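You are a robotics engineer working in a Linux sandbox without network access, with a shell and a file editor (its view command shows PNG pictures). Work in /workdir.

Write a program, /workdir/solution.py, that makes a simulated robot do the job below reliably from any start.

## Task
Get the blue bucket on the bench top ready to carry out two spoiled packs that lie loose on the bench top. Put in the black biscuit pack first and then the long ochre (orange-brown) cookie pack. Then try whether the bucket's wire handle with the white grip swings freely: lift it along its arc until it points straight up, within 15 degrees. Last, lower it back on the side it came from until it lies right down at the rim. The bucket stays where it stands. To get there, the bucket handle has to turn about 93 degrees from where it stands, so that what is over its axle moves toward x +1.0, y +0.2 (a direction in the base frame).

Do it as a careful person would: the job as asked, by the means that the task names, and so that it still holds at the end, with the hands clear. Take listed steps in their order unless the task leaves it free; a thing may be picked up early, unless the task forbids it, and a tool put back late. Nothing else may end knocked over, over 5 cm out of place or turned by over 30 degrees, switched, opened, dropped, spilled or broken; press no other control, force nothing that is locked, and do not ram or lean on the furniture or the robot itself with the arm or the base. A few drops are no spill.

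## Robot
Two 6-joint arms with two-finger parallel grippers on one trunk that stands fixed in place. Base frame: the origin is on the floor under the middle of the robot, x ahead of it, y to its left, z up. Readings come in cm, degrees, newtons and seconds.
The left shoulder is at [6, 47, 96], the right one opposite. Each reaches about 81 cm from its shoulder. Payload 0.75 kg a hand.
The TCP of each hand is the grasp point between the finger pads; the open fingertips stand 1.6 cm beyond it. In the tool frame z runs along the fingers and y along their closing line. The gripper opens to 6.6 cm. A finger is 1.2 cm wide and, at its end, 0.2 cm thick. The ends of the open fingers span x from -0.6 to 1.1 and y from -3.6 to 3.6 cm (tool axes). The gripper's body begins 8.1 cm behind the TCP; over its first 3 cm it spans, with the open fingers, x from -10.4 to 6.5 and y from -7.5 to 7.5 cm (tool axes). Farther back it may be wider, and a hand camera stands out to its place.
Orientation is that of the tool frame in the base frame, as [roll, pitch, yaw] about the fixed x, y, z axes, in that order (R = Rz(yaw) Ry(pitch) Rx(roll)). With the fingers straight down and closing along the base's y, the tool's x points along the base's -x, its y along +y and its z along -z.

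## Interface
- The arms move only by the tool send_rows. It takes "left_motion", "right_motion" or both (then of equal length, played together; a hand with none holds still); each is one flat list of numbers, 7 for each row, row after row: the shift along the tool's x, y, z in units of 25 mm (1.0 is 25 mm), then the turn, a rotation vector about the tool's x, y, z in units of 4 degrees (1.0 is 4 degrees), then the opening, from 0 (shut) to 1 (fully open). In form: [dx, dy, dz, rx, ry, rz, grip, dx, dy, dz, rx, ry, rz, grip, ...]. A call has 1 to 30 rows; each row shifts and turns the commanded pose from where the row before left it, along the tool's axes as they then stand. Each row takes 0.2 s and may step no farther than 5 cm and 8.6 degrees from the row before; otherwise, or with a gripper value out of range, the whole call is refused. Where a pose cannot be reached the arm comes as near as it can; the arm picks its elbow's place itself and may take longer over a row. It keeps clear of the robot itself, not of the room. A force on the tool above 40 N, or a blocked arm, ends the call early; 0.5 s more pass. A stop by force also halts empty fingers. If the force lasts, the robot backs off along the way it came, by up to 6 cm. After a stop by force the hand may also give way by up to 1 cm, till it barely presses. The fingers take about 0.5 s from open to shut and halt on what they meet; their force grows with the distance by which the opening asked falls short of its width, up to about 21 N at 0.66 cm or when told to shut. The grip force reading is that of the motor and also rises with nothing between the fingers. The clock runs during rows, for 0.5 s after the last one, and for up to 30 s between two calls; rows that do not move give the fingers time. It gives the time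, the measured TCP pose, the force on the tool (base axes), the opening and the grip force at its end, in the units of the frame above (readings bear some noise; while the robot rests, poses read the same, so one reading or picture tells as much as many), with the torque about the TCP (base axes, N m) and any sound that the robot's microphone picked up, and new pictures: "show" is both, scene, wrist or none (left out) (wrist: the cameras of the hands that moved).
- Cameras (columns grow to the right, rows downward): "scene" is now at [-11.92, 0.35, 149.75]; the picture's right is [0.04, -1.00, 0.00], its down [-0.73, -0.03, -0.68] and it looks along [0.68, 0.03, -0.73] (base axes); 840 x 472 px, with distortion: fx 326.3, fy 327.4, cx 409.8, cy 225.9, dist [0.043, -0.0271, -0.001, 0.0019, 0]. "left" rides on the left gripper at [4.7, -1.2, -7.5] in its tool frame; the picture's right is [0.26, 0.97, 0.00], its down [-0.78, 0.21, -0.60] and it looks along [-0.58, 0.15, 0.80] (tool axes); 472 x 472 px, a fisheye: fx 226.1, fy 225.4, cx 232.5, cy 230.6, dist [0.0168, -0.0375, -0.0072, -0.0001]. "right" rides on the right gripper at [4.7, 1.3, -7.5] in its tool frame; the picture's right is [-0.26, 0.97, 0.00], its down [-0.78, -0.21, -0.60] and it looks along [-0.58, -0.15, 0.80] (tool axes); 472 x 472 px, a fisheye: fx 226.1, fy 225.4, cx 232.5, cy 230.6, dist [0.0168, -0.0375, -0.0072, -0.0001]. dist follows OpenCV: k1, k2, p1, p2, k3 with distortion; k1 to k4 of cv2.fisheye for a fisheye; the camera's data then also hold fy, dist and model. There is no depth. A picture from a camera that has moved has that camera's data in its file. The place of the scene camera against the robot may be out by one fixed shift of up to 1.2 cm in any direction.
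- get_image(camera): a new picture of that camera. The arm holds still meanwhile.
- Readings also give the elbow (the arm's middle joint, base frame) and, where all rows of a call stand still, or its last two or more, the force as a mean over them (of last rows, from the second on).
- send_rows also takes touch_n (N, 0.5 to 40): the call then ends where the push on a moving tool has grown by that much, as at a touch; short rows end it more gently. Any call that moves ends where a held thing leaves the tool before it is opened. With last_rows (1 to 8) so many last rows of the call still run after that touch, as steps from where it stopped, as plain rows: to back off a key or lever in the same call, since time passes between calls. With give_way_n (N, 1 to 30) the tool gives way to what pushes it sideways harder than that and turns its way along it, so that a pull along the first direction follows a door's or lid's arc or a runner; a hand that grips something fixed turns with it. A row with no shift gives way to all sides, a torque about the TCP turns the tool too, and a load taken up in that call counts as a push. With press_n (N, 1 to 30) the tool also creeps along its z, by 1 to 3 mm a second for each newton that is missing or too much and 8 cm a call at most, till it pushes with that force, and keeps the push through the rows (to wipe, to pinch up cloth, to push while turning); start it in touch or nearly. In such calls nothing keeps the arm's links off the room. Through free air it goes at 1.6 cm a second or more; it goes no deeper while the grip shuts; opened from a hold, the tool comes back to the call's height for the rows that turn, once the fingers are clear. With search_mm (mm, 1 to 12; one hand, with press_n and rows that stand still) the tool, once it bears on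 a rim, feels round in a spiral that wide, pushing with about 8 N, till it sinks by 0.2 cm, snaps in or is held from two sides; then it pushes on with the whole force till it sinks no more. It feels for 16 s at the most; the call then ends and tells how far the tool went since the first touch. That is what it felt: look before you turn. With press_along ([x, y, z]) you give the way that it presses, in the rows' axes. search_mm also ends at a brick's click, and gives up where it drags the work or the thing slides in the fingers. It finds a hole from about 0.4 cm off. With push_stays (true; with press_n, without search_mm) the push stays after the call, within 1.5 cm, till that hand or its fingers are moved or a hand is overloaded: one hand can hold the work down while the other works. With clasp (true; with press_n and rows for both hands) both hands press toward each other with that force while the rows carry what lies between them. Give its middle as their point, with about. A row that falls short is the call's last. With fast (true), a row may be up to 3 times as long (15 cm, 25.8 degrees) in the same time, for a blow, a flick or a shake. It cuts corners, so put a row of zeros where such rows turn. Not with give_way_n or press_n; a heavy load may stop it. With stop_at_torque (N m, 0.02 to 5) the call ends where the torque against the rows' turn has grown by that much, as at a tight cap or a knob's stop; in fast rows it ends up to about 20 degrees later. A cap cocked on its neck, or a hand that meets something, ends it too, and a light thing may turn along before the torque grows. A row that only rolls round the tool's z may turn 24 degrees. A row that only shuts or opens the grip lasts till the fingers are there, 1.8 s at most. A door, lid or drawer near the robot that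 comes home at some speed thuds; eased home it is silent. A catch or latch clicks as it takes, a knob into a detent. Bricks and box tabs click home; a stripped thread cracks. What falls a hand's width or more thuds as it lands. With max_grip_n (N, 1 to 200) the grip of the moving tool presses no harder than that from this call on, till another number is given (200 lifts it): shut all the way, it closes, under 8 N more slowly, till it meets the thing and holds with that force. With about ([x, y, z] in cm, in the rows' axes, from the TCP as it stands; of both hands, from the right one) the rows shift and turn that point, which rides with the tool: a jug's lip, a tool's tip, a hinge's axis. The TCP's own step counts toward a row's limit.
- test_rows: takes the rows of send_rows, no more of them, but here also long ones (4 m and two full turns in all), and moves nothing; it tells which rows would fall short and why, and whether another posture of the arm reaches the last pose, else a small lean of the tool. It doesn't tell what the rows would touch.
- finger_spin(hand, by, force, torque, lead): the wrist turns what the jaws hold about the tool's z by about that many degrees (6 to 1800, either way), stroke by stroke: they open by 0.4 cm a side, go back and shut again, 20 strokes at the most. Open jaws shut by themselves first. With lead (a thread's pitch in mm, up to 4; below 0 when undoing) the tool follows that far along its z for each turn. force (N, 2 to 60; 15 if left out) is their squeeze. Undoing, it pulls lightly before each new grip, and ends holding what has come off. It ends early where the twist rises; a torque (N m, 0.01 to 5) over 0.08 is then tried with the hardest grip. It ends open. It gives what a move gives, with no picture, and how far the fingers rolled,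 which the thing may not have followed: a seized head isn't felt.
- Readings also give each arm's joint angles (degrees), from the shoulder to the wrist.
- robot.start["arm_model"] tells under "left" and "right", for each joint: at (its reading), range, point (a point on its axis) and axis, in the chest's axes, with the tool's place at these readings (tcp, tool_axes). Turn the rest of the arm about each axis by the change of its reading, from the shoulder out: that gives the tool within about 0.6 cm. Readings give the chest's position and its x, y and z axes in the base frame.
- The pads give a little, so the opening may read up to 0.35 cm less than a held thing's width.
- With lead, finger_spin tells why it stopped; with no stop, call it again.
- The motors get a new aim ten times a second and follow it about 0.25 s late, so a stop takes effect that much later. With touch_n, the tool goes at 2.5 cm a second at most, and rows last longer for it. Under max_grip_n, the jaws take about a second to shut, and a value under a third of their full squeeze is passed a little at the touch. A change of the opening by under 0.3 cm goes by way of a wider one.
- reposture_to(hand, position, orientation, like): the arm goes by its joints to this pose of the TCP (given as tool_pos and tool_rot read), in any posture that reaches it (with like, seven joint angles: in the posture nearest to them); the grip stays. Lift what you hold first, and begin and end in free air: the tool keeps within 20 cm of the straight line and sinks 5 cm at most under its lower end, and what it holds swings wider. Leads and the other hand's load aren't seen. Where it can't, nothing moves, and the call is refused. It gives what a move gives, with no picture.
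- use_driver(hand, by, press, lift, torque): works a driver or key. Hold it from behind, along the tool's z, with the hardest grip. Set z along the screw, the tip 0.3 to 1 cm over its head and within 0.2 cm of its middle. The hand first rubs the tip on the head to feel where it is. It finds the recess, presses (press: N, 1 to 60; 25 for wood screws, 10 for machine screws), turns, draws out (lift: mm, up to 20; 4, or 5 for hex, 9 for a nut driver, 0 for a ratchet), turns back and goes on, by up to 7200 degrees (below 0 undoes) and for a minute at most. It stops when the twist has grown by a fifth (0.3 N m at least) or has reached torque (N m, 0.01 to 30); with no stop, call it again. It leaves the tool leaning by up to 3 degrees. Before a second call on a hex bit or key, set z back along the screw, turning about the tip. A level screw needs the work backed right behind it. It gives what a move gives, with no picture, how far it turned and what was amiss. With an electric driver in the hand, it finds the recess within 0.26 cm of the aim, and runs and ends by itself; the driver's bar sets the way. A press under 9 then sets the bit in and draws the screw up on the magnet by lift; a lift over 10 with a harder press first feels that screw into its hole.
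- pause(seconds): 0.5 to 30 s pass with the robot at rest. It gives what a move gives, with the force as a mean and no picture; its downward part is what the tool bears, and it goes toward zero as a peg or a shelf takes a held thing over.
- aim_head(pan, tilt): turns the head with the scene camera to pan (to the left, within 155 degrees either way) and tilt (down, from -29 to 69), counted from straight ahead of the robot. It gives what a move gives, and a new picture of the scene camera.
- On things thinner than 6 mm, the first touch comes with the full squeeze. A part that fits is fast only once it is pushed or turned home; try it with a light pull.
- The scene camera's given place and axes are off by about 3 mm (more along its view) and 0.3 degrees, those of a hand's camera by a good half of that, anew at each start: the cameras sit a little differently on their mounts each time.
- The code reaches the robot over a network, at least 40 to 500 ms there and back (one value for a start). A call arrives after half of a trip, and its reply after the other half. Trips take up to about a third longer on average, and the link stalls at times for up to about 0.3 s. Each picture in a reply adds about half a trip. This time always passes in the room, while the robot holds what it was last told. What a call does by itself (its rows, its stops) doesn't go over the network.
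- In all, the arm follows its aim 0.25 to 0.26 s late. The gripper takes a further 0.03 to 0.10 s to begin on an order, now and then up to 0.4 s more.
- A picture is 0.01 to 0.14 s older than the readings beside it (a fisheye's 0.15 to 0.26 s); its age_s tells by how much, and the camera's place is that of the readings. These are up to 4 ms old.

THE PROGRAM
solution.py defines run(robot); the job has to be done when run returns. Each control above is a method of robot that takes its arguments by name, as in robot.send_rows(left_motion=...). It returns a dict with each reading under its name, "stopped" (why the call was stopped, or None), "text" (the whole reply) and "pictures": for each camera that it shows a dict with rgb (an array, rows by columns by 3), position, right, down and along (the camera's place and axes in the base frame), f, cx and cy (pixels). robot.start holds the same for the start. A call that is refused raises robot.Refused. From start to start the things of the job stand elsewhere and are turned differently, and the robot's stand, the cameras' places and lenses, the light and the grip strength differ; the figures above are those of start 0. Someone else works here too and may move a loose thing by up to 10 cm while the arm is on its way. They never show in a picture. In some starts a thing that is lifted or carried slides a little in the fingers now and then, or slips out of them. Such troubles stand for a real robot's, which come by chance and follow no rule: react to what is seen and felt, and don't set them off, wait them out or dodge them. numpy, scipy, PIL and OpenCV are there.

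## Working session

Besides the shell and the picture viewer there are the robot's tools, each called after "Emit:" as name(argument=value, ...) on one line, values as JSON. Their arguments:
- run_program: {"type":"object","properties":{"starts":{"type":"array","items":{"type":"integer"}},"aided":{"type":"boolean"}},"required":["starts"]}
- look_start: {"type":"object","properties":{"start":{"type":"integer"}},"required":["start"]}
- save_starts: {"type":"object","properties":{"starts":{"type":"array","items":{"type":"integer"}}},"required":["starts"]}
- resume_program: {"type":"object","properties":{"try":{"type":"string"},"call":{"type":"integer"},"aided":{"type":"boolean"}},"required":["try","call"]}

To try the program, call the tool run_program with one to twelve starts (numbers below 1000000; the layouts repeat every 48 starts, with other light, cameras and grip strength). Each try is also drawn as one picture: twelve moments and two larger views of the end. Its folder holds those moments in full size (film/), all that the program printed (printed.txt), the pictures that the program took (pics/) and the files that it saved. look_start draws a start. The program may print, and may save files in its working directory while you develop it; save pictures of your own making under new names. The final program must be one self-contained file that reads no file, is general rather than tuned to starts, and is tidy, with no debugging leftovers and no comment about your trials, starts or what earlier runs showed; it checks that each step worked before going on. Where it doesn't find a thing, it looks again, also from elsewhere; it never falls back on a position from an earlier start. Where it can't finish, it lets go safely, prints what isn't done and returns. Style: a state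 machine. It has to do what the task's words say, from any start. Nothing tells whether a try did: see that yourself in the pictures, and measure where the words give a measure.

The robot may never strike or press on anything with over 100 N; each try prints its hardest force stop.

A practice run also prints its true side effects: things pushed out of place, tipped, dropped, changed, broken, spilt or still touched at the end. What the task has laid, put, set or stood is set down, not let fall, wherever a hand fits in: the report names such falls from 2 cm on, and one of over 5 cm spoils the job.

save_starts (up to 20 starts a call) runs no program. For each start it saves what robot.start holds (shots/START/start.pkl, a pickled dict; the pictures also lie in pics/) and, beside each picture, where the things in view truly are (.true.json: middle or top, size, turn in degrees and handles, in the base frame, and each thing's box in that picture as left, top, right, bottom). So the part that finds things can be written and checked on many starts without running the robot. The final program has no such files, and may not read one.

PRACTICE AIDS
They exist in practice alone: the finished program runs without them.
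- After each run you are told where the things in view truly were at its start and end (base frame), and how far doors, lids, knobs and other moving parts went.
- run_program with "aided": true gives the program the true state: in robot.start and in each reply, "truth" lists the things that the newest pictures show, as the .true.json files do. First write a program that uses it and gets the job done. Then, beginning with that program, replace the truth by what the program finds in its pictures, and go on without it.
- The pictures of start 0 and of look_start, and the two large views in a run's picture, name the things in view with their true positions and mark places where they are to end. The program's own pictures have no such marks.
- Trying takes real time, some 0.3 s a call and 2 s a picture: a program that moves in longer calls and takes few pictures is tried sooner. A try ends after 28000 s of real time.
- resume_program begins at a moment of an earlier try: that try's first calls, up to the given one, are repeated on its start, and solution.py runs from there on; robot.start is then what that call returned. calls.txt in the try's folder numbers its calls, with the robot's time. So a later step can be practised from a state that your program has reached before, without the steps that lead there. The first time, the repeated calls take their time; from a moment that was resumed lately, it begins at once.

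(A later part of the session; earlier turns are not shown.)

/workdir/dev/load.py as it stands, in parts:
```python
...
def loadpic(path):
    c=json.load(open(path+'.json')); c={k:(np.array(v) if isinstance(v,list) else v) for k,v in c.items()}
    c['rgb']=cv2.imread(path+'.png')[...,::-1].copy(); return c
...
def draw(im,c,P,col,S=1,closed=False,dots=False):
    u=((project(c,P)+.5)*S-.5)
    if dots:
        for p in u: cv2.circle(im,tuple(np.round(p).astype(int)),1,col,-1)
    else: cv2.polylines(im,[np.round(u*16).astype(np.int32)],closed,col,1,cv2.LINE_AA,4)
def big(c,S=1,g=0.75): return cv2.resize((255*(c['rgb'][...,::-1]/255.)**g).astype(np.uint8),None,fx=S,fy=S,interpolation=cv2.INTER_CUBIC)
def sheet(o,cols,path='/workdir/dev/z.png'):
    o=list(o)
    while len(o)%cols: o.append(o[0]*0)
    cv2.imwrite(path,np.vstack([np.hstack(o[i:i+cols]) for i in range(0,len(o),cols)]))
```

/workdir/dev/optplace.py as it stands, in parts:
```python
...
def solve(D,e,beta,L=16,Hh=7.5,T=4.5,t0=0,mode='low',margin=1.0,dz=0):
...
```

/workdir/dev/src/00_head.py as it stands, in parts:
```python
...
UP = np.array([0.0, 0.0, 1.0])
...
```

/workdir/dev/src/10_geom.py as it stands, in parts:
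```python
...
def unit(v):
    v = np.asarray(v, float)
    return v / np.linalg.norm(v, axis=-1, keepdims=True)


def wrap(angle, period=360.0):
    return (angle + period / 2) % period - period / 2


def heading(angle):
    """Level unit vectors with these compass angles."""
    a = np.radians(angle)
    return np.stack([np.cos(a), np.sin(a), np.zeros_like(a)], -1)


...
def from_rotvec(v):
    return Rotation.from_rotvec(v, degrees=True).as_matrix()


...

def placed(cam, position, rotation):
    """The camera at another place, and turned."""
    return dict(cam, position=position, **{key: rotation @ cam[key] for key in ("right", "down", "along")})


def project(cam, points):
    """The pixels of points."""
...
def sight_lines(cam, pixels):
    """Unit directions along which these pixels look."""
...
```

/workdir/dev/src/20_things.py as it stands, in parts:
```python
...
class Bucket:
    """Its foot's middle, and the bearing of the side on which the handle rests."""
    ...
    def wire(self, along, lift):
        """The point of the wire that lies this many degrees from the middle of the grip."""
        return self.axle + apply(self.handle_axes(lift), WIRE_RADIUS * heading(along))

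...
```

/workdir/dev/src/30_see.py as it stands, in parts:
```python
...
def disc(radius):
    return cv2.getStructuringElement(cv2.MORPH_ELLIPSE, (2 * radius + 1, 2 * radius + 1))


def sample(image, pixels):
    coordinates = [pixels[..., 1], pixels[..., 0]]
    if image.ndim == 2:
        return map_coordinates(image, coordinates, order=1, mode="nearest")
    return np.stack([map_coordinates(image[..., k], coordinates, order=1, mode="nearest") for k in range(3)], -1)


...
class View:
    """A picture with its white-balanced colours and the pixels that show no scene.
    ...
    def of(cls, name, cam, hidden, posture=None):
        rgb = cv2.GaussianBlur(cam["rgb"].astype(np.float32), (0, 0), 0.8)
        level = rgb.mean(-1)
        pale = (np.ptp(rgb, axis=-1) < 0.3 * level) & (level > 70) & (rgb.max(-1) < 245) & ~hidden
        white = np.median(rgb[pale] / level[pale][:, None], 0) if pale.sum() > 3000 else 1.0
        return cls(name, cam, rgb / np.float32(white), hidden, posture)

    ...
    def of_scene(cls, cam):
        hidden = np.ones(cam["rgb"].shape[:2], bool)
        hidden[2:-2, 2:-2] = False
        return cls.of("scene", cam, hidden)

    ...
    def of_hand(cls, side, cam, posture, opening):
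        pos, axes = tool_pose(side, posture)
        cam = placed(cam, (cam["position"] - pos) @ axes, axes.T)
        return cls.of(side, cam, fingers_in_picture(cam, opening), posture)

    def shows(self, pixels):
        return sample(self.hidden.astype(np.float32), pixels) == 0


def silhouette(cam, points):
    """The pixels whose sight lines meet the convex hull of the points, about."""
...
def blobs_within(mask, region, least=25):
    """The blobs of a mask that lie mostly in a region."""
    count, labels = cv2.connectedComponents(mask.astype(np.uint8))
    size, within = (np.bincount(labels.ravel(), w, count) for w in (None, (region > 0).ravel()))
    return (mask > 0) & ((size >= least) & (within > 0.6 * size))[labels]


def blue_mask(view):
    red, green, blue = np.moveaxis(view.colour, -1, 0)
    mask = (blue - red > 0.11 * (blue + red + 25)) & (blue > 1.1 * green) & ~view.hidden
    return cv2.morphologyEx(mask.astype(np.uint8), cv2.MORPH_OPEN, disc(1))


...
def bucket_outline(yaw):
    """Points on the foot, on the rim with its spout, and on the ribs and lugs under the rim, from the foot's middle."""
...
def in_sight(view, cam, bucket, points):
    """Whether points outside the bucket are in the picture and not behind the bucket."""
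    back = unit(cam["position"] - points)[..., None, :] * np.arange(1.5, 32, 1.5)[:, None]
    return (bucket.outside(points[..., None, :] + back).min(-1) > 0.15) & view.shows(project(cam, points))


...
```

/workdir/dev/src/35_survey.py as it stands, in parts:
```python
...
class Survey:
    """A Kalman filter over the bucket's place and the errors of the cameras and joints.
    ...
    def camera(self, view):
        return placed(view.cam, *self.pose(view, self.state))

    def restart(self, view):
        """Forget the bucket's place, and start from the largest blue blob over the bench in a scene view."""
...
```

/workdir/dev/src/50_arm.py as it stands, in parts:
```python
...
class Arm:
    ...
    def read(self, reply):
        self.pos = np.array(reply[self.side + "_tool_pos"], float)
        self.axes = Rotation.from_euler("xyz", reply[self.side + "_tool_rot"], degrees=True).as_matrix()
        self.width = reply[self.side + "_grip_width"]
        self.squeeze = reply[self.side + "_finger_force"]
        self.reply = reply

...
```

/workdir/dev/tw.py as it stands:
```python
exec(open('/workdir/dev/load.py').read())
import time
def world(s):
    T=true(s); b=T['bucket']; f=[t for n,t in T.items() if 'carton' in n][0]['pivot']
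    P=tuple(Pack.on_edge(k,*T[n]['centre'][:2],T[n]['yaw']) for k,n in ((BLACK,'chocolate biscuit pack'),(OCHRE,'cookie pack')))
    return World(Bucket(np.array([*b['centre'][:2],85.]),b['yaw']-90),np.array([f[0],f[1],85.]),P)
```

```bash
cd /workdir; cat > dev/t6.py <<'E'
exec(open('/workdir/dev/tw.py').read())
D=pickle.load(open('dev/tmp.pkl','rb'))
def surveyed(s,verbose=True,n=12):
    log,foot,yaw=D[s]; S=Survey(); sv=View.of_scene(loadpic(f'runs/013_start{s}/pics/000_scene')); S.restart(sv); V=[]
    for k in range(n):
      for L in (log[k],log[12+k]):
        v=View.of_hand(L['side'],L['cam'],L['q'],6.6); t=time.time(); S.last=None; ok=S.add(v); b=S.bucket
        if ok: V.append(v)
        if verbose: print(s,L['side'],ok,b.foot[:2]-foot[:2],wrap(b.yaw-yaw),'n',S.last and (len(S.last[0]),(S.last[0]<1.2).mean().round(2),(S.last[1]**2).sum().round(1)),S.state[S.JOINTS[L['side']]],S.state[S.MOUNT[L['side']]],round(time.time()-t,2))
    return S,V,sv
if __name__=='__main__' and len(sys.argv)>1:
    R={s:surveyed(s) for s in (11,20,5)}
    for s in R: print(np.sqrt(np.diag(R[s][0].cov)))
E
python3 dev/t6.py go
```

```text
11 left True [-0.13 -0.43] 2.0 n (73, np.float64(0.82), np.float64(1.8)) [ 1.35 -0.08 -0.68 -2.36 -0.26  0.96 -0.01 -0.25] [-0.01  0.    0.01  0.01  0.01  0.  ] 0.2
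11 right True [ 0.01 -0.35] 2.0 n (102, np.float64(0.78), np.float64(1.3)) [ 0.49 -0.48  0.17 -1.83  1.02  1.74 -0.04  0.05] [-0.   -0.01 -0.01 -0.   -0.01  0.  ] 0.2
11 left True [-0.24 -0.18] 1.0 n (76, np.float64(0.63), np.float64(2.5)) [ 1.91 -0.47 -0.58 -0.88  0.28 -0.99 -0.11 -0.21] [-0.02  0.04  0.01  0.01 -0.02 -0.01] 0.23
11 right False [-0.24 -0.18] 1.0 n None [ 0.75 -0.5   0.19 -1.87  1.09  1.74 -0.04  0.06] [-0.   -0.01 -0.01 -0.   -0.01  0.  ] 0.04
11 left True [-0.23 -0.23] 1.0 n (113, np.float64(0.72), np.float64(7.2)) [ 1.75 -0.26 -0.05 -4.16  0.85  2.2   0.03  0.07] [ 0.04 -0.02 -0.01  0.   -0.06  0.01] 0.28
11 right True [-0.5  -0.41] -1.0 n (96, np.float64(0.73), np.float64(2.4)) [ 0.19  0.01 -0.12 -1.86  2.27  0.95  0.04  0.32] [-0.01 -0.1  -0.   -0.   -0.01  0.01] 0.23
11 left True [-0.58 -0.32] 0.0 n (82, np.float64(0.93), np.float64(2.3)) [ 1.34 -0.45  0.29 -4.62  0.85  2.96 -0.06  0.11] [-0.02 -0.04 -0.04 -0.03 -0.04  0.01] 0.22
11 right True [-0.52 -0.28] -1.0 n (70, np.float64(0.76), np.float64(2.6)) [ 0.38  0.71 -0.5  -1.81  2.33  0.97 -0.17  0.01] [-0.11 -0.11 -0.03  0.01 -0.06  0.01] 0.22
11 left True [-0.45 -0.35] -1.0 n (97, np.float64(0.62), np.float64(3.9)) [ 1.51 -0.42 -0.16 -4.88  0.95  3.28  0.06  0.43] [-0.05  0.03 -0.04 -0.11 -0.06  0.01] 0.18
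11 right True [-0.49 -0.38] -1.0 n (60, np.float64(0.87), np.float64(1.2)) [ 0.26  0.69 -0.26 -1.72  2.33  0.93 -0.15 -0.21] [-0.13 -0.12 -0.06  0.01 -0.08  0.01] 0.16
11 left True [-0.48 -0.39] -1.0 n (86, np.float64(0.74), np.float64(1.7)) [ 1.43 -0.55 -0.07 -4.82  0.89  3.25  0.17  0.36] [-0.05  0.03 -0.03 -0.12 -0.05  0.01] 0.2
11 right True [-0.47 -0.37] -2.0 n (68, np.float64(0.94), np.float64(1.1)) [ 0.25  0.85 -0.19 -1.64  2.31  0.88 -0.21 -0.36] [-0.16 -0.14 -0.07  0.02 -0.1   0.01] 0.17
11 left True [-0.55 -0.3 ] -2.0 n (106, np.float64(0.86), np.float64(1.5)) [ 1.42 -0.76  0.07 -4.78  0.84  3.22  0.27  0.4 ] [-0.03  0.03 -0.04 -0.12 -0.02  0.01] 0.27
11 right True [-0.55 -0.31] -1.0 n (94, np.float64(0.98), np.float64(0.6)) [ 0.37  1.01 -0.24 -1.63  2.33  0.85 -0.32 -0.4 ] [-0.17 -0.13 -0.08  0.04 -0.1   0.01] 0.17
11 left False [-0.55 -0.31] -1.0 n (93, np.float64(0.54), np.float64(1.3)) [ 1.41 -0.74  0.06 -4.79  0.84  3.22  0.26  0.39] [-0.03  0.03 -0.04 -0.12 -0.02  0.01] 0.22
11 right True [-0.56 -0.31] -1.0 n (61, np.float64(0.98), np.float64(0.9)) [ 0.33  0.96 -0.27 -1.59  2.28  0.84 -0.31 -0.27] [-0.2  -0.14 -0.1   0.05 -0.1   0.01] 0.25
11 left True [-0.59 -0.28] -1.0 n (87, np.float64(0.69), np.float64(0.6)) [ 1.4  -0.81  0.07 -4.75  0.86  3.21  0.31  0.44] [-0.02  0.03 -0.05 -0.1  -0.04  0.01] 0.28
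11 right True [-0.67 -0.35] -1.0 n (94, np.float64(0.79), np.float64(4.0)) [ 0.28  0.68  0.28 -1.45  2.15  0.63 -0.16 -0.51] [-0.24 -0.18 -0.13  0.07 -0.12  0.01] 0.28
11 left True [-0.63 -0.38] -1.0 n (59, np.float64(0.95), np.float64(2.8)) [ 1.34 -0.82  0.42 -4.8   0.85  3.21  0.36  0.03] [-0.02  0.07 -0.06 -0.09 -0.03  0.  ] 0.26
11 right True [-0.67 -0.41] -1.0 n (73, np.float64(0.99), np.float64(0.4)) [ 0.21  0.57  0.39 -1.45  2.07  0.62 -0.21 -0.43] [-0.25 -0.19 -0.14  0.07 -0.13  0.01] 0.26
11 left False [-0.67 -0.41] -1.0 n (75, np.float64(0.55), np.float64(3.0)) [ 1.3  -0.81  0.41 -4.8   0.85  3.21  0.36  0.03] [-0.03  0.07 -0.06 -0.09 -0.03  0.  ] 0.25
11 right True [-0.67 -0.41] -1.0 n (75, np.float64(0.92), np.float64(0.1)) [ 0.22  0.6   0.4  -1.46  2.09  0.65 -0.21 -0.48] [-0.25 -0.18 -0.15  0.07 -0.13  0.01] 0.25
11 left True [-0.64 -0.43] -1.0 n (81, np.float64(0.6), np.float64(1.3)) [ 1.31 -0.72  0.36 -4.8   0.87  3.25  0.24  0.03] [-0.03  0.08 -0.06 -0.09 -0.03  0.  ] 0.19
11 right True [-0.63 -0.42] -1.0 n (96, np.float64(0.83), np.float64(1.3)) [ 0.18  0.59  0.42 -1.45  2.09  0.68 -0.22 -0.49] [-0.27 -0.16 -0.16  0.07 -0.11  0.01] 0.27
20 left True [-0.59 -0.01] 1.0 n (89, np.float64(0.7), np.float64(1.1)) [ 0.14 -0.6  -0.4  -1.83  1.28 -0.97 -0.06 -0.15] [ 0.01 -0.01 -0.   -0.   -0.01 -0.  ] 0.28
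20 right True [-0.56  0.05] -3.0 n (93, np.float64(0.75), np.float64(2.0)) [-0.23 -1.08 -1.14 -2.02 -0.25 -1.67 -0.07 -0.29] [ 0.01  0.01 -0.    0.   -0.   -0.  ] 0.33
20 left True [-0.07 -0.44] -8.0 n (82, np.float64(0.84), np.float64(5.7)) [ 0.74 -0.51 -0.33 -3.71 -0.75  0.64  0.35  0.24] [-0.01  0.01 -0.06 -0.01 -0.06  0.  ] 0.31
20 right True [-0.28 -0.57] -6.0 n (79, np.float64(0.61), np.float64(21.0)) [-1.23 -0.84  0.49 -0.59  1.21 -5.18 -0.06  1.04] [ 0.05  0.1   0.04  0.05  0.   -0.02] 0.38
20 left True [-0.32 -0.56] -4.0 n (62, np.float64(0.92), np.float64(0.6)) [ 0.62 -0.59 -0.45 -3.94 -0.57  0.56  0.37  0.31] [-0.01  0.01 -0.09 -0.02 -0.06  0.  ] 0.29
20 right True [ 0.22 -0.15] -4.0 n (88, np.float64(0.74), np.float64(28.0)) [-0.77 -0.04 -1.67  0.43  0.54 -4.11  0.15  2.34] [ 0.2  -0.08  0.04  0.26  0.06  0.  ] 0.34
20 left True [ 0.11 -0.05] -1.0 n (74, np.float64(0.72), np.float64(1.1)) [ 1.24 -0.91 -0.43 -4.17 -0.55  0.69  0.5   0.52] [-0.01  0.01 -0.09 -0.02 -0.09  0.  ] 0.21
20 right False [ 0.11 -0.05] -1.0 n None [-0.63 -0.04 -1.68  0.43  0.54 -4.1   0.15  2.34] [ 0.19 -0.08  0.04  0.27  0.06  0.  ] 0.04
20 left True [ 0.24 -0.16] -1.0 n (90, np.float64(0.86), np.float64(1.6)) [ 1.17 -0.73 -0.46 -3.96 -0.61  0.52  0.54  0.3 ] [-0.05 -0.04 -0.08 -0.   -0.09  0.01] 0.18
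20 right True [0.58 0.17] -1.0 n (84, np.float64(0.77), np.float64(11.4)) [-0.81  1.12 -2.44  0.39  1.03 -3.51  0.38  1.16] [ 0.24 -0.13  0.05  0.3   0.03  0.01] 0.2
20 left True [0.69 0.09] -1.0 n (117, np.float64(0.88), np.float64(2.0)) [ 1.68 -0.52 -0.59 -4.05 -0.55  0.53  0.59  0.14] [-0.02 -0.05 -0.12  0.01 -0.11  0.01] 0.23
20 right True [ 0.49 -0.09] -1.0 n (88, np.float64(0.86), np.float64(3.0)) [-0.98  0.77 -1.86  0.48  0.94 -3.53  0.19  1.07] [ 0.26 -0.16  0.06  0.32  0.05  0.01] 0.18
20 left True [ 0.48 -0.09] -1.0 n (98, np.float64(0.78), np.float64(0.9)) [ 1.45 -0.56 -0.44 -4.1  -0.53  0.56  0.59  0.01] [-0.03 -0.05 -0.1   0.01 -0.13  0.01] 0.19
20 right True [ 0.36 -0.19] -1.0 n (93, np.float64(0.78), np.float64(2.0)) [-0.98  0.52 -1.46  0.57  0.85 -3.46  0.08  1.  ] [ 0.29 -0.15  0.06  0.3   0.05  0.01] 0.2
20 left True [ 0.36 -0.18] -2.0 n (85, np.float64(0.64), np.float64(0.7)) [ 1.3  -0.55 -0.44 -4.08 -0.5   0.48  0.59  0.  ] [-0.03 -0.07 -0.11  0.02 -0.15  0.01] 0.16
20 right True [ 0.3  -0.23] -2.0 n (89, np.float64(0.87), np.float64(1.0)) [-0.96  0.48 -1.26  0.65  0.92 -3.43  0.05  0.82] [ 0.29 -0.17  0.05  0.29 -0.    0.01] 0.17
20 left True [ 0.31 -0.24] -2.0 n (113, np.float64(0.82), np.float64(0.8)) [ 1.21 -0.46 -0.33 -4.09 -0.54  0.51  0.52 -0.15] [-0.05 -0.06 -0.12  0.   -0.16  0.01] 0.17
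20 right True [ 0.13 -0.38] -2.0 n (116, np.float64(0.72), np.float64(8.4)) [-0.86  0.32 -1.43  0.61  1.   -3.17 -0.02  1.33] [ 0.32 -0.14 -0.05  0.29 -0.04  0.01] 0.18
20 left True [ 0.12 -0.39] -2.0 n (80, np.float64(0.86), np.float64(0.2)) [ 1.   -0.48 -0.41 -4.07 -0.55  0.53  0.53 -0.03] [-0.05 -0.06 -0.12  0.01 -0.15  0.01] 0.16
20 right True [ 0.14 -0.38] -2.0 n (63, np.float64(0.9), np.float64(0.5)) [-0.85  0.34 -1.4   0.59  1.02 -3.17 -0.    1.23] [ 0.32 -0.13 -0.06  0.28 -0.04  0.01] 0.16
20 left True [ 0.15 -0.39] -2.0 n (72, np.float64(0.99), np.float64(1.8)) [ 1.03 -0.29 -0.44 -4.09 -0.48  0.51  0.41 -0.13] [-0.04 -0.06 -0.14  0.02 -0.18  0.01] 0.18
20 right True [ 0.15 -0.39] -2.0 n (82, np.float64(0.89), np.float64(0.2)) [-0.87  0.36 -1.44  0.59  1.02 -3.14 -0.01  1.26] [ 0.31 -0.13 -0.06  0.28 -0.04  0.01] 0.22
20 left False [ 0.15 -0.39] -2.0 n (68, np.float64(0.46), np.float64(1.6)) [ 1.03 -0.29 -0.44 -4.09 -0.48  0.51  0.41 -0.13] [-0.04 -0.06 -0.14  0.02 -0.18  0.01] 0.17
20 right True [ 0.14 -0.4 ] -2.0 n (68, np.float64(0.71), np.float64(1.5)) [-0.87  0.34 -1.43  0.58  1.04 -3.07 -0.    1.27] [ 0.3  -0.11 -0.06  0.29 -0.05  0.01] 0.16
5 left True [0.21 0.48] 1.0 n (88, np.float64(0.74), np.float64(4.3)) [ 1.51  0.89 -0.55 -2.68 -0.47 -2.99  0.06 -0.18] [-0.   -0.02 -0.01 -0.   -0.   -0.  ] 0.25
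5 right True [0.28 0.86] 1.0 n (102, np.float64(0.93), np.float64(5.4)) [-1.67 -0.35  0.24  6.27  0.23  2.9  -0.02  0.06] [ 0.01  0.01 -0.01 -0.   -0.    0.01] 0.21
5 left True [-0.02  0.99] 1.0 n (88, np.float64(0.88), np.float64(3.7)) [ 2.38 -0.16 -0.2  -3.42  0.95 -1.81  0.06  0.32] [-0.11 -0.06 -0.04 -0.02 -0.02  0.  ] 0.18
5 right True [-0.11  0.9 ] 1.0 n (58, np.float64(0.74), np.float64(0.3)) [-1.69 -0.4   0.01  5.77  0.56  3.46 -0.03  0.01] [ 0.    0.01 -0.01 -0.   -0.    0.01] 0.24
5 left True [0.11 0.66] 1.0 n (111, np.float64(0.68), np.float64(9.3)) [ 1.7   0.07  0.15 -3.39  0.17 -1.33 -0.14  0.31] [-0.22  0.04 -0.22 -0.03 -0.12 -0.  ] 0.27
5 right False [0.11 0.66] 1.0 n (50, np.float64(0.4), np.float64(0.4)) [-2.03 -0.57  0.19  5.77  0.57  3.42 -0.04  0.05] [ 0.01  0.01 -0.02 -0.   -0.    0.01] 0.21
5 left True [0.17 0.61] 1.0 n (90, np.float64(0.78), np.float64(2.8)) [ 1.72 -0.05  0.56 -3.54 -0.17 -1.12 -0.2   0.16] [-0.2   0.03 -0.22 -0.04 -0.12 -0.  ] 0.24
5 right True [0.12 0.56] 1.0 n (80, np.float64(0.95), np.float64(0.4)) [-2.13 -0.64  0.36  5.77  0.68  3.36 -0.07  0.02] [-0.02  0.01 -0.05 -0.02 -0.03  0.01] 0.28
5 left True [0.09 0.53] 1.0 n (80, np.float64(0.91), np.float64(0.5)) [ 1.6   0.02  0.47 -3.47 -0.02 -1.14 -0.17  0.06] [-0.22  0.06 -0.21 -0.04 -0.11 -0.  ] 0.29
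5 right True [0.17 0.61] 1.0 n (60, np.float64(0.77), np.float64(1.8)) [-2.13 -0.29  0.11  5.67  0.86  3.45 -0.02 -0.24] [-0.04  0.05 -0.04 -0.02 -0.05  0.  ] 0.3
5 left False [0.17 0.61] 1.0 n (71, np.float64(0.48), np.float64(1.1)) [ 1.73  0.    0.48 -3.47 -0.02 -1.14 -0.17  0.07] [-0.22  0.06 -0.21 -0.04 -0.11 -0.  ] 0.26
5 right True [0.31 0.74] 1.0 n (66, np.float64(0.86), np.float64(4.3)) [-2.04  0.35 -0.35  5.65  0.95  3.34  0.06 -0.54] [ 0.    0.07 -0.1  -0.03 -0.04  0.  ] 0.21
5 left True [0.26 0.75] 1.0 n (94, np.float64(0.78), np.float64(4.2)) [ 1.99  0.15  0.04 -3.37  0.53 -1.1  -0.14  0.09] [-0.24  0.13 -0.16 -0.09 -0.09 -0.01] 0.3
5 right True [0.15 0.66] 0.0 n (113, np.float64(0.63), np.float64(3.4)) [-1.96 -0.1  -0.73  5.6   0.81  3.4   0.15  0.56] [-0.02  0.06 -0.12 -0.04 -0.07  0.  ] 0.32
5 left True [0.32 0.56] 0.0 n (99, np.float64(0.89), np.float64(3.6)) [ 1.73  0.32  0.21 -3.2   0.47 -1.33 -0.08 -0.49] [-0.28  0.08 -0.11 -0.05 -0.08 -0.  ] 0.29
5 right False [0.32 0.56] 0.0 n (68, np.float64(0.44), np.float64(1.0)) [-2.13 -0.09 -0.75  5.6   0.81  3.4   0.15  0.57] [-0.02  0.06 -0.12 -0.04 -0.07  0.  ] 0.3
5 left True [0.3  0.57] 0.0 n (52, np.float64(0.67), np.float64(0.4)) [ 1.73  0.26  0.19 -3.19  0.45 -1.36 -0.14 -0.4 ] [-0.27  0.08 -0.1  -0.04 -0.08 -0.  ] 0.29
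5 right True [0.29 0.55] 0.0 n (87, np.float64(0.92), np.float64(0.3)) [-2.11 -0.11 -0.72  5.6   0.8   3.39  0.14  0.56] [-0.02  0.06 -0.11 -0.04 -0.08  0.  ] 0.29
5 left False [0.29 0.55] 0.0 n None [ 1.7   0.26  0.2  -3.19  0.45 -1.36 -0.14 -0.4 ] [-0.27  0.08 -0.1  -0.04 -0.08 -0.  ] 0.04
5 right True [0.29 0.56] 1.0 n (94, np.float64(0.93), np.float64(0.1)) [-2.11 -0.12 -0.73  5.6   0.79  3.39  0.15  0.58] [-0.01  0.06 -0.11 -0.04 -0.08  0.  ] 0.26
5 left True [0.35 0.52] 0.0 n (120, np.float64(0.75), np.float64(2.4)) [ 1.69  0.32  0.01 -3.12  0.46 -1.39 -0.16 -0.33] [-0.3   0.07 -0.07 -0.03 -0.07 -0.  ] 0.29
5 right True [0.4  0.56] 0.0 n (84, np.float64(0.63), np.float64(1.5)) [-2.16  0.06 -0.81  5.64  0.8   3.32  0.15  0.49] [-0.01  0.04 -0.14 -0.02 -0.07  0.  ] 0.27
5 left True [0.42 0.55] 1.0 n (89, np.float64(0.81), np.float64(0.5)) [ 1.75  0.29 -0.06 -3.1   0.42 -1.42 -0.12 -0.24] [-0.3   0.06 -0.06 -0.04 -0.07 -0.  ] 0.29
5 right True [0.45 0.58] 0.0 n (100, np.float64(0.92), np.float64(0.2)) [-2.18  0.16 -0.93  5.61  0.83  3.34  0.15  0.5 ] [-0.01  0.04 -0.15 -0.04 -0.07  0.  ] 0.22
[0.18 0.14 0.32 0.32 0.25 0.21 0.22 0.24 0.14 0.41 0.56 0.12 0.1  0.24 0.37 0.54 0.07 0.08 0.1  0.1  0.1  0.12 0.19 0.32 0.51 0.06 0.14 0.22 0.39 0.59 0.06 0.07 0.08
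 0.09 0.09 0.12]
[0.17 0.15 0.31 0.34 0.27 0.22 0.22 0.24 0.17 0.36 0.51 0.09 0.11 0.22 0.31 0.55 0.07 0.08 0.09 0.09 0.09 0.12 0.13 0.42 0.5  0.08 0.15 0.23 0.44 0.41 0.08 0.08 0.09
 0.09 0.1  0.12]
[0.19 0.15 0.31 0.32 0.24 0.21 0.22 0.24 0.23 0.35 0.54 0.1  0.14 0.22 0.38 0.52 0.06 0.07 0.08 0.1  0.09 0.12 0.12 0.4  0.5  0.09 0.14 0.19 0.42 0.41 0.08 0.07 0.1
 0.1  0.1  0.12]
```

```bash
cd /workdir; cat > dev/t7.py <<'E'
exec(open('/workdir/dev/tw.py').read())
D=pickle.load(open('dev/tmp.pkl','rb'))
OFF={(11,'left'):[1.98,-.68,.49,-4.73,.75,2.91],(11,'right'):[.38,2.14,-2.37,-1.69,2.97,1.36],(20,'left'):[1.11,-1.07,.47,-4.07,-.69,.66],(20,'right'):[-.4,.47,-.5,.38,1.14,-2.04],(5,'left'):[.86,.48,-.78,-3.35,.55,-1.34],(5,'right'):[-2.26,-1.55,1.43,5.72,.28,3.2]}
def views():
    out=[]
    for s,(log,foot,yaw) in D.items():
        S=Survey(); S.state[:2]=foot[:2]; b=Bucket(foot,yaw)
        for side in ('left','right'): S.state[S.JOINTS[side]][:6]=OFF[s,side]
        for L in log:
            v=View.of_hand(L['side'],L['cam'],L['q'],6.6); out.append((s,v,S.camera(v),b))
    return out
if __name__=='__main__' and len(sys.argv)>1:
  V=views(); o=[]
  for i in map(int,sys.argv[1:]):
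    s,v,cam,b=V[i]; P=b.foot+bucket_outline(b.yaw); m=blobs_within(blue_mask(v),cv2.dilate(silhouette(cam,P),disc(8))); K=1.8
    im=big(v.cam,K); mm=cv2.resize(m.astype(np.uint8),im.shape[1::-1],interpolation=0); cv2.drawContours(im,cv2.findContours(mm,1,1)[0],-1,(0,255,0),1)
    for k in (0,2): draw(im,cam,P[120*k:120*k+120],(0,0,255),K,True)
    draw(im,cam,P[840:],(0,255,255),K,dots=True); draw(im,cam,b.wire(np.arange(-90,91,3.),np.array(-3.)),(255,0,255),K); o.append(im)
  sheet(o,2)
E
python3 dev/t7.py 37 38 7 65
```

```text
(no output)
```

View /workdir/dev/z.png

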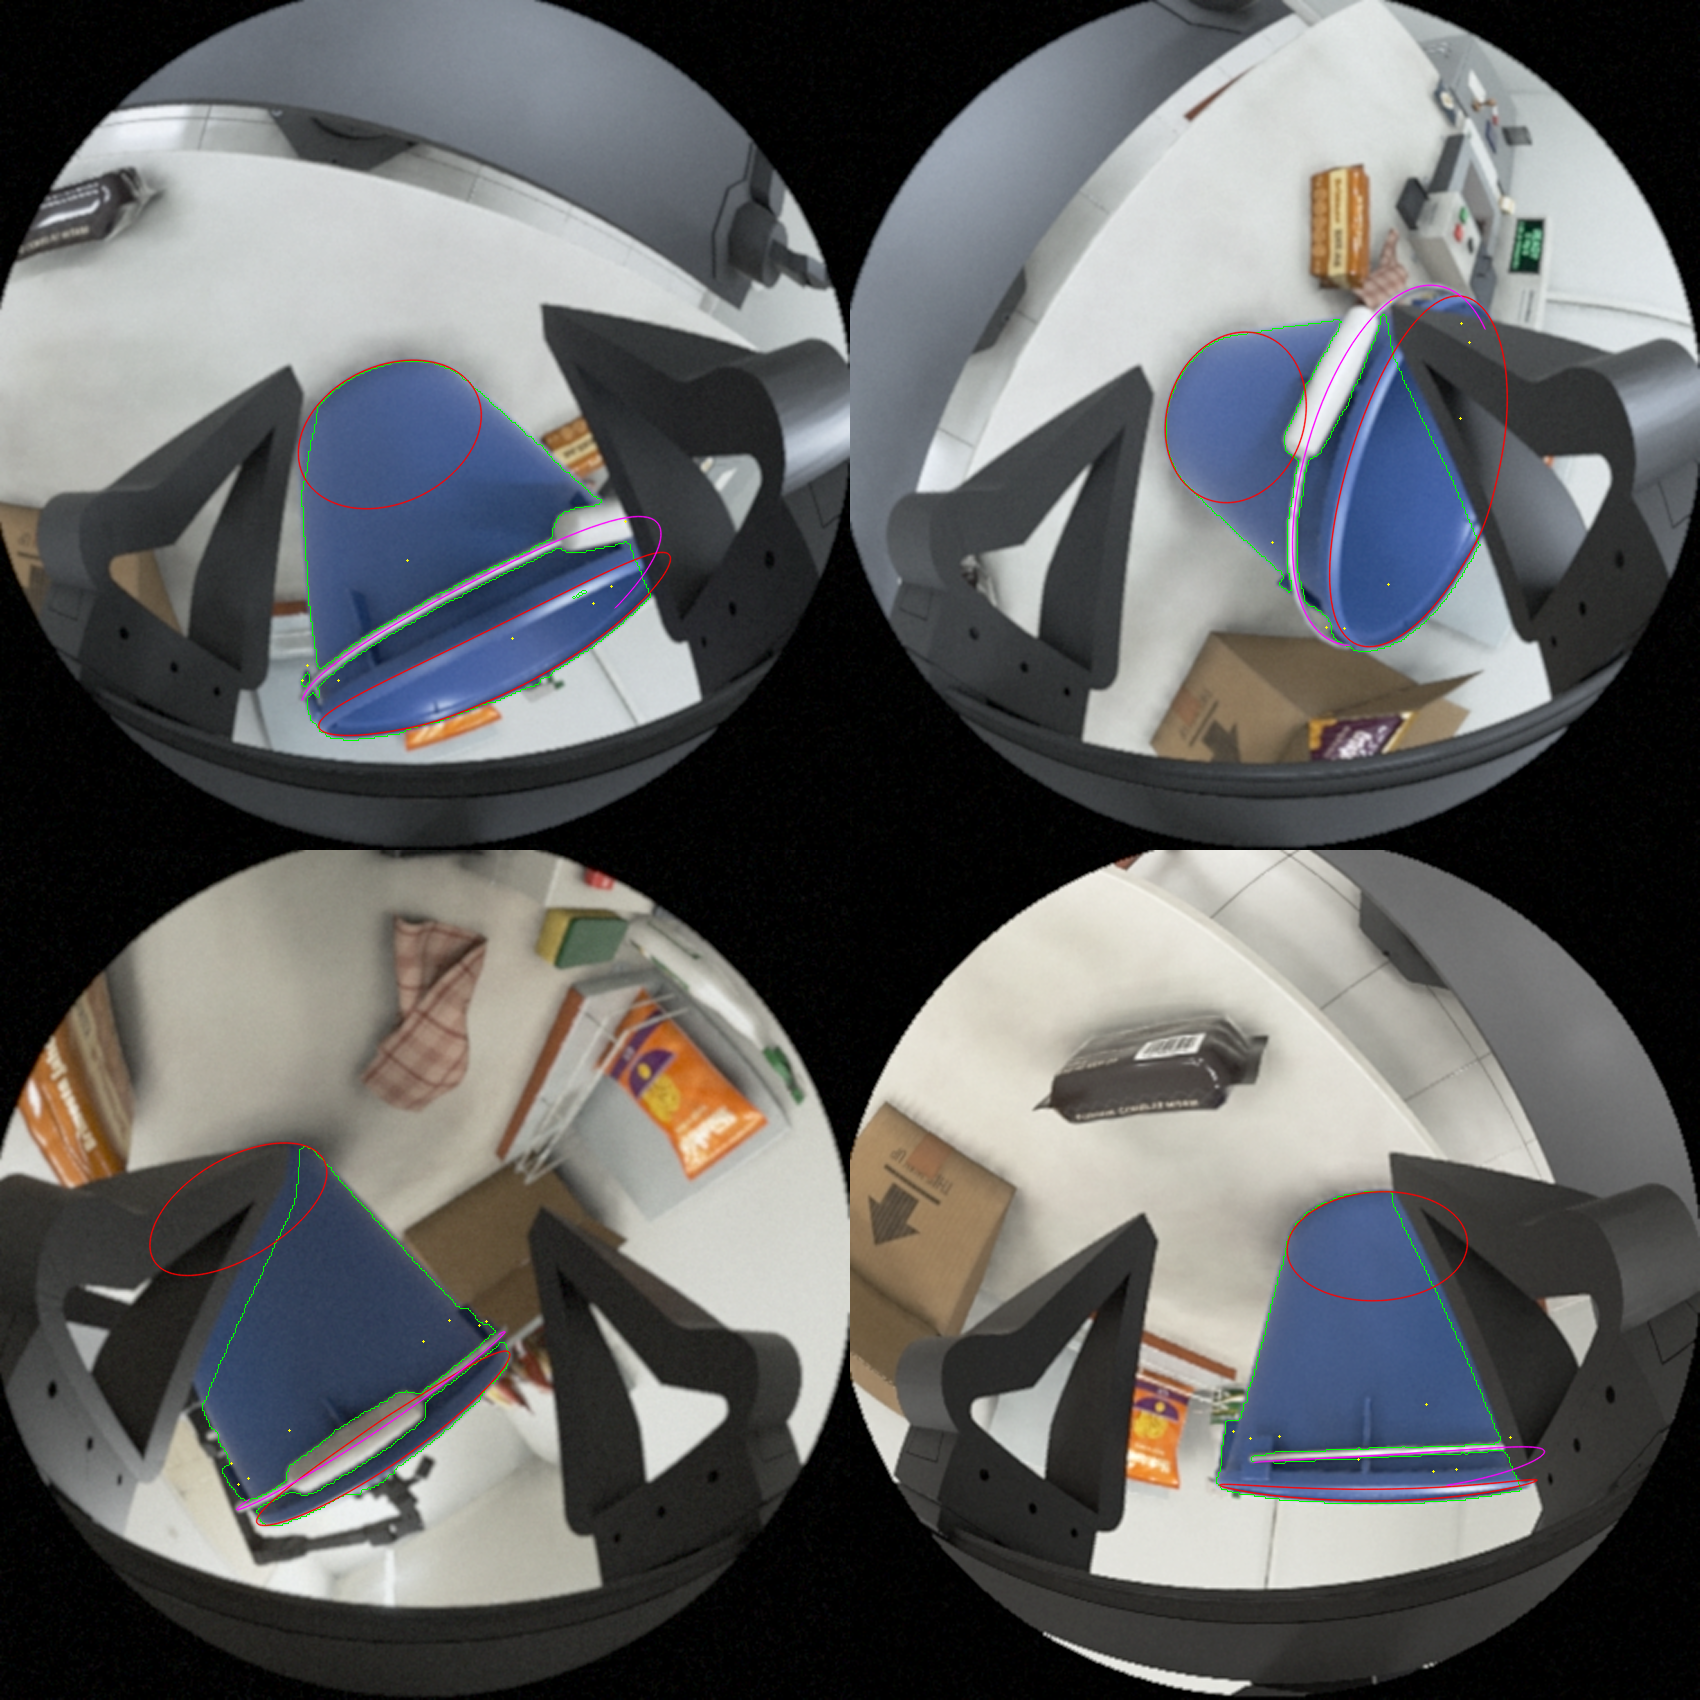

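```bash
cd /workdir; cat > dev/t8.py <<'E'
exec(open('/workdir/dev/t7.py').read().split("if __name__")[0])
from scipy.sparse import lil_matrix
def edge_rays(view, mask, step=4):
    mask=cv2.morphologyEx(mask.astype(np.uint8),cv2.MORPH_CLOSE,disc(4))
    contours = cv2.findContours(mask, cv2.RETR_EXTERNAL, cv2.CHAIN_APPROX_NONE)[0]
    pixels = np.vstack([c[::step, 0] for c in contours]).astype(float)
    outward = np.vstack([(np.roll(c[:, 0], -3, 0) - np.roll(c[:, 0], 3, 0))[::step] for c in contours])[:, ::-1] * [-1, 1]
    outward = outward / (np.linalg.norm(outward, axis=1, keepdims=True) + 1e-9)
    across = sample(view.colour, pixels[:, None] + outward[:, None] * np.arange(-3, 3.1, 0.5)[:, None])
    inner, outer = across[:, :1], across[:, -1:]
    share = ((across - outer) * (inner - outer)).sum(-1) / (((inner - outer) ** 2).sum(-1) + 1e-3)
    edge = pixels + outward * np.clip(0.5 * np.clip(share, 0, 1).sum(1) - 3.25, -2, 2)[:, None]
    return sight_lines(view.cam, edge[view.shows(pixels + 3 * outward)])
def beyond(rays,points):
    d=unit(points); m=unit(d.mean(0)); a=unit(np.cross(m,[.3,.5,.81])); flat=(d@np.array([a,np.cross(m,a)]).T/(d@m)[:,None]).astype(np.float32)
    h=d[cv2.convexHull(flat,returnPoints=False)[:,0]]; n=unit(np.cross(np.roll(h,-1,0),h)); n*=-np.sign(n@m)[:,None]
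    return (rays@n.T).max(1)
def parts(th,yaw):
    fr,fz,tr,br,bz,bt,sa,sw,bias=th; around=np.arange(0,360,4.); out=heading(yaw+around); sp=sa*np.exp(-((around-180)/sw)**2)[:,None]
    cone=np.vstack([fr*out+fz*UP,tr*out+25.5*UP]); a=np.radians([-90,-45,0,30,60,90,120])
    return cone,np.vstack([(br+sp+bt*np.cos(x))*out+(bz+bt*np.sin(x))*UP for x in a])
def resid(rays,pos,R,P,bias,f=226): 
    r=rays@R.T; return np.minimum(*[beyond(r,p-pos) for p in P])*f-bias
V=views(); items=[]
for s,v,cam,b in V:
    m=blobs_within(blue_mask(v),cv2.dilate(silhouette(cam,b.foot+bucket_outline(b.yaw)),disc(8)))
    if m.sum()>3000: items.append((s,v,b,edge_rays(v,m)))
keys=list(OFF); th0=np.array([10.3,.2,13.1,13.37,26.0,.45,.93,15.5,0]); ths=np.array([.3,.3,.3,.3,.3,.2,.3,5,.5])
A0=np.array([OFF[k]+[0]*8 for k in keys]); As=np.array(Survey.ARM_SPREAD); VS=np.repeat([.04,.08],3)
def pose(v,a,w):
    S=Survey(); S.state[8:22]=a; S.state[22:36]=a; p,R=S.pose(v,S.state); return p+w[:3],from_rotvec(w[3:])@R
def vres(it,th,a,w):
    s,v,b,rays=it; p,R=pose(v,a,w); return resid(rays,p-b.foot,R,parts(th,b.yaw),th[-1])
th=th0.copy(); A=A0.copy(); Wv=np.zeros((len(items),6)); n=9+14*6+6*len(items)
for sc in (4,3,2,1.5,1,.7,.7,.6,.6,.6):
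    pr=np.r_[ths,np.tile(As,6),np.tile(VS,len(items))]; x=np.r_[th-th0,A.ravel(),Wv.ravel()]; H=np.diag(1/pr**2); g=x/pr**2; RS=[]
    for i,it in enumerate(items):
        k=keys.index((it[0],it[1].name)); r=vres(it,th,A[k],Wv[i]); RS.append(r); y=np.r_[th,A[k],Wv[i]]
        J=np.array([(vres(it,*np.split(y+.01*e,[9,23]))-r)/.01 for e in np.eye(29)]).T
        w=0.15/sc**2/(1+(r/sc)**2)**2; idx=np.r_[0:9,9+14*k:23+14*k,93+6*i:99+6*i]
        H[np.ix_(idx,idx)]+=J.T@(w[:,None]*J); g[idx]+=J.T@(w*r)
    d=-np.linalg.solve(H,g); th+=d[:9]; A+=d[9:93].reshape(6,14); Wv+=d[93:].reshape(-1,6); r=np.concatenate(RS)
    print(sc,th,np.median(abs(r)).round(2),(abs(r)<1).mean().round(2),Wv.std(0))
print(np.sqrt(np.diag(np.linalg.inv(H)))[:9]); print(A); print(np.array([(abs(r)<1).mean() for r in RS]))
pickle.dump([(it[0],it[1],placed(it[1].cam,*pose(it[1],A[keys.index((it[0],it[1].name))],w)),it[2]) for it,w in zip(items,Wv)],open('dev/cal.pkl','wb')) if 0 else None
pickle.dump(([(it[0],it[1].name,it[1].posture,placed(it[1].cam,*pose(it[1],A[keys.index((it[0],it[1].name))],w)),it[2].foot,it[2].yaw) for it,w in zip(items,Wv)],dict(zip(keys,A))),open('dev/cal.pkl','wb'))
E
time python3 dev/t8.py
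```

```text
4 [10.2   0.03 13.25 13.39 25.96  0.53  0.99 16.08 -0.05] 0.85 0.54 [0. 0. 0. 0. 0. 0.]
3 [10.18 -0.01 13.28 13.38 25.94  0.57  1.   16.15 -0.06] 0.68 0.63 [0.   0.   0.   0.01 0.   0.  ]
2 [10.18 -0.02 13.29 13.35 25.93  0.6   1.01 16.2  -0.09] 0.62 0.66 [0.   0.   0.   0.01 0.01 0.01]
1.5 [10.18 -0.03 13.29 13.33 25.92  0.62  1.   16.19 -0.11] 0.56 0.69 [0.   0.   0.01 0.01 0.01 0.01]
1 [10.18 -0.03 13.28 13.32 25.91  0.64  1.   16.09 -0.14] 0.51 0.7 [0.   0.   0.01 0.01 0.01 0.01]
0.7 [10.19 -0.03 13.28 13.3  25.91  0.65  1.   15.91 -0.16] 0.46 0.71 [0.01 0.01 0.01 0.01 0.01 0.01]
0.7 [10.19 -0.03 13.28 13.3  25.9   0.66  1.   15.73 -0.17] 0.43 0.71 [0.01 0.01 0.01 0.02 0.01 0.01]
0.6 [10.19 -0.03 13.28 13.29 25.9   0.66  1.   15.55 -0.17] 0.41 0.72 [0.01 0.01 0.01 0.02 0.01 0.01]
0.6 [10.19 -0.03 13.28 13.29 25.9   0.66  1.01 15.42 -0.18] 0.4 0.72 [0.01 0.01 0.01 0.02 0.01 0.02]
0.6 [10.19 -0.03 13.28 13.29 25.9   0.66  1.01 15.31 -0.18] 0.39 0.72 [0.01 0.01 0.01 0.02 0.01 0.02]
[0.04 0.08 0.04 0.04 0.07 0.05 0.06 1.11 0.21]
[[ 2.08 -0.79  0.75 -4.83  0.9   3.36  0.27 -0.38  0.05  0.17 -0.11 -0.11 -0.05 -0.01]
 [ 0.08  1.2  -0.76 -1.47  2.07  0.86 -0.38 -0.12 -0.32 -0.13  0.19  0.12 -0.1   0.01]
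 [ 1.25 -1.23  0.51 -4.18 -0.57  0.36  0.6  -0.21  0.   -0.12 -0.21 -0.   -0.05  0.01]
 [-0.4   0.52 -0.45  0.37  1.01 -1.98 -0.32  0.1   0.1   0.05 -0.03  0.    0.   -0.01]
 [ 0.95  0.01 -0.47 -3.08  0.37 -1.46  0.28  0.   -0.2   0.07 -0.01 -0.07 -0.09 -0.  ]
 [-2.14 -0.9   0.38  5.56  0.48  3.07  0.35  0.3   0.21  0.06 -0.3  -0.04 -0.02  0.01]]
[0.48 0.64 0.66 0.66 0.61 0.76 0.68 0.56 0.76 0.75 0.43 0.8  0.68 0.72 0.7  0.88 0.79 0.82 0.94 0.84 0.68 0.66 0.93 0.76 0.82 0.71 0.84 0.72 0.6  0.73 0.63 0.68 0.85
 0.9  0.69 0.16 0.78 0.7  0.54 0.71 0.8  0.83 0.71 0.91 0.77 0.6  0.76 0.69 0.48 0.68 0.61 0.76 0.64 0.82 0.69 0.81 0.54 0.91 0.67 0.86 0.77 0.77 0.74 0.79 0.76 0.86
 0.76 0.45 0.96 0.9  0.7  0.82]
real	0m45.469s
user	0m41.405s
sys	0m4.344s
```

```bash
cd /workdir; cat > dev/t9.py <<'E'
exec(open('/workdir/dev/tw.py').read())
C,A=pickle.load(open('dev/cal.pkl','rb'))
VV=[(View.of(n,cam,View.of_hand(n,cam,q,6.6).hidden if 0 else None or np.zeros((472,472),bool)),cam,Bucket(f,y),n) for s,n,q,cam,f,y in C]
D=pickle.load(open('dev/tmp.pkl','rb')); hid={L['side']:View.of_hand(L['side'],L['cam'],L['q'],6.6).hidden for L in D[5][0][::12]}
VV=[(replace(v,hidden=hid[n]),cam,b) for v,cam,b,n in VV]
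rs=np.arange(12,17,.04); zs=np.arange(112.5,106.5,-.04); o=[]
for chi in (0,6,12,15,18,22,30,40,50,70,78,84):
    acc=np.zeros((len(zs),len(rs))); n=0
    for v,cam,b in VV:
        for sg in (1,-1):
            out=heading(b.yaw+sg*chi); p0=b.axle+14.6*out
            if not in_sight(v,cam,b,p0[None])[0] or unit(cam['position']-p0)@out<0.3: continue
            P=b.foot*[1,1,0]+rs[None,:,None]*out+zs[:,None,None]*UP; c=sample(v.colour,project(cam,P)); acc+=c[...,0]/(c[...,2]+5); n+=1
    acc/=n; im=cv2.resize((255*(acc-acc.min())/np.ptp(acc)).astype(np.uint8),None,fx=2.5,fy=2.5); im=cv2.applyColorMap(im,cv2.COLORMAP_JET)
    g=cv2.GaussianBlur(acc,(0,0),3); i,j=np.unravel_index(g.argmax(),g.shape); print(chi,n,'r %.2f z %.2f'%(rs[j],zs[i]),'model z %.2f'%(109.5-.762*np.cos(np.radians(chi))))
    for r in range(12,17): cv2.line(im,(int((r-12)*62.5),0),(int((r-12)*62.5),400),(0,0,0),1)
    for z in range(107,113): cv2.line(im,(0,int((112.5-z)*62.5)),(400,int((112.5-z)*62.5)),(0,0,0),1)
    cv2.putText(im,str(chi),(3,14),0,.5,(255,255,255),1); o.append(im)
top=np.vstack([np.hstack(o[:6]),np.hstack(o[6:])])
# unwrapped wall
be=np.arange(-180,180,360/top.shape[1]); zs=np.arange(112,103,-.045); acc=np.zeros((len(zs),len(be),3)); n=np.zeros((len(zs),len(be),1))+1e-6
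for v,cam,b in VV:
    out=heading(b.yaw+be); P=b.foot*[1,1,0]+13.5*out[None]+zs[:,None,None]*UP; u=project(cam,P); w=((unit(cam['position']-P)*out).sum(-1).clip(0)**8*v.shows(u))[...,None]
    acc+=w*sample(v.colour,u); n+=w
un=np.clip(acc/n*1.6,0,255).astype(np.uint8)[...,::-1].copy()
for a in range(-180,180,30): cv2.putText(un,'|%d'%a,(int((a+180)/360*top.shape[1])-2,195),0,.4,(255,255,255),1)
cv2.imwrite('dev/z.png',np.vstack([top,un[:,:top.shape[1]]]))
E
python3 dev/t9.py
```

```text
0 32 r 16.24 z 107.22 model z 108.74
6 34 r 14.68 z 108.22 model z 108.74
12 35 r 15.04 z 108.34 model z 108.75
15 34 r 15.24 z 108.42 model z 108.76
18 36 r 14.72 z 108.86 model z 108.78
22 38 r 14.64 z 108.90 model z 108.79
30 41 r 14.64 z 108.94 model z 108.84
40 44 r 14.60 z 109.02 model z 108.92
50 42 r 14.56 z 109.10 model z 109.01
70 37 r 14.64 z 109.38 model z 109.24
78 34 r 14.60 z 109.46 model z 109.34
84 32 r 14.60 z 109.50 model z 109.42
```

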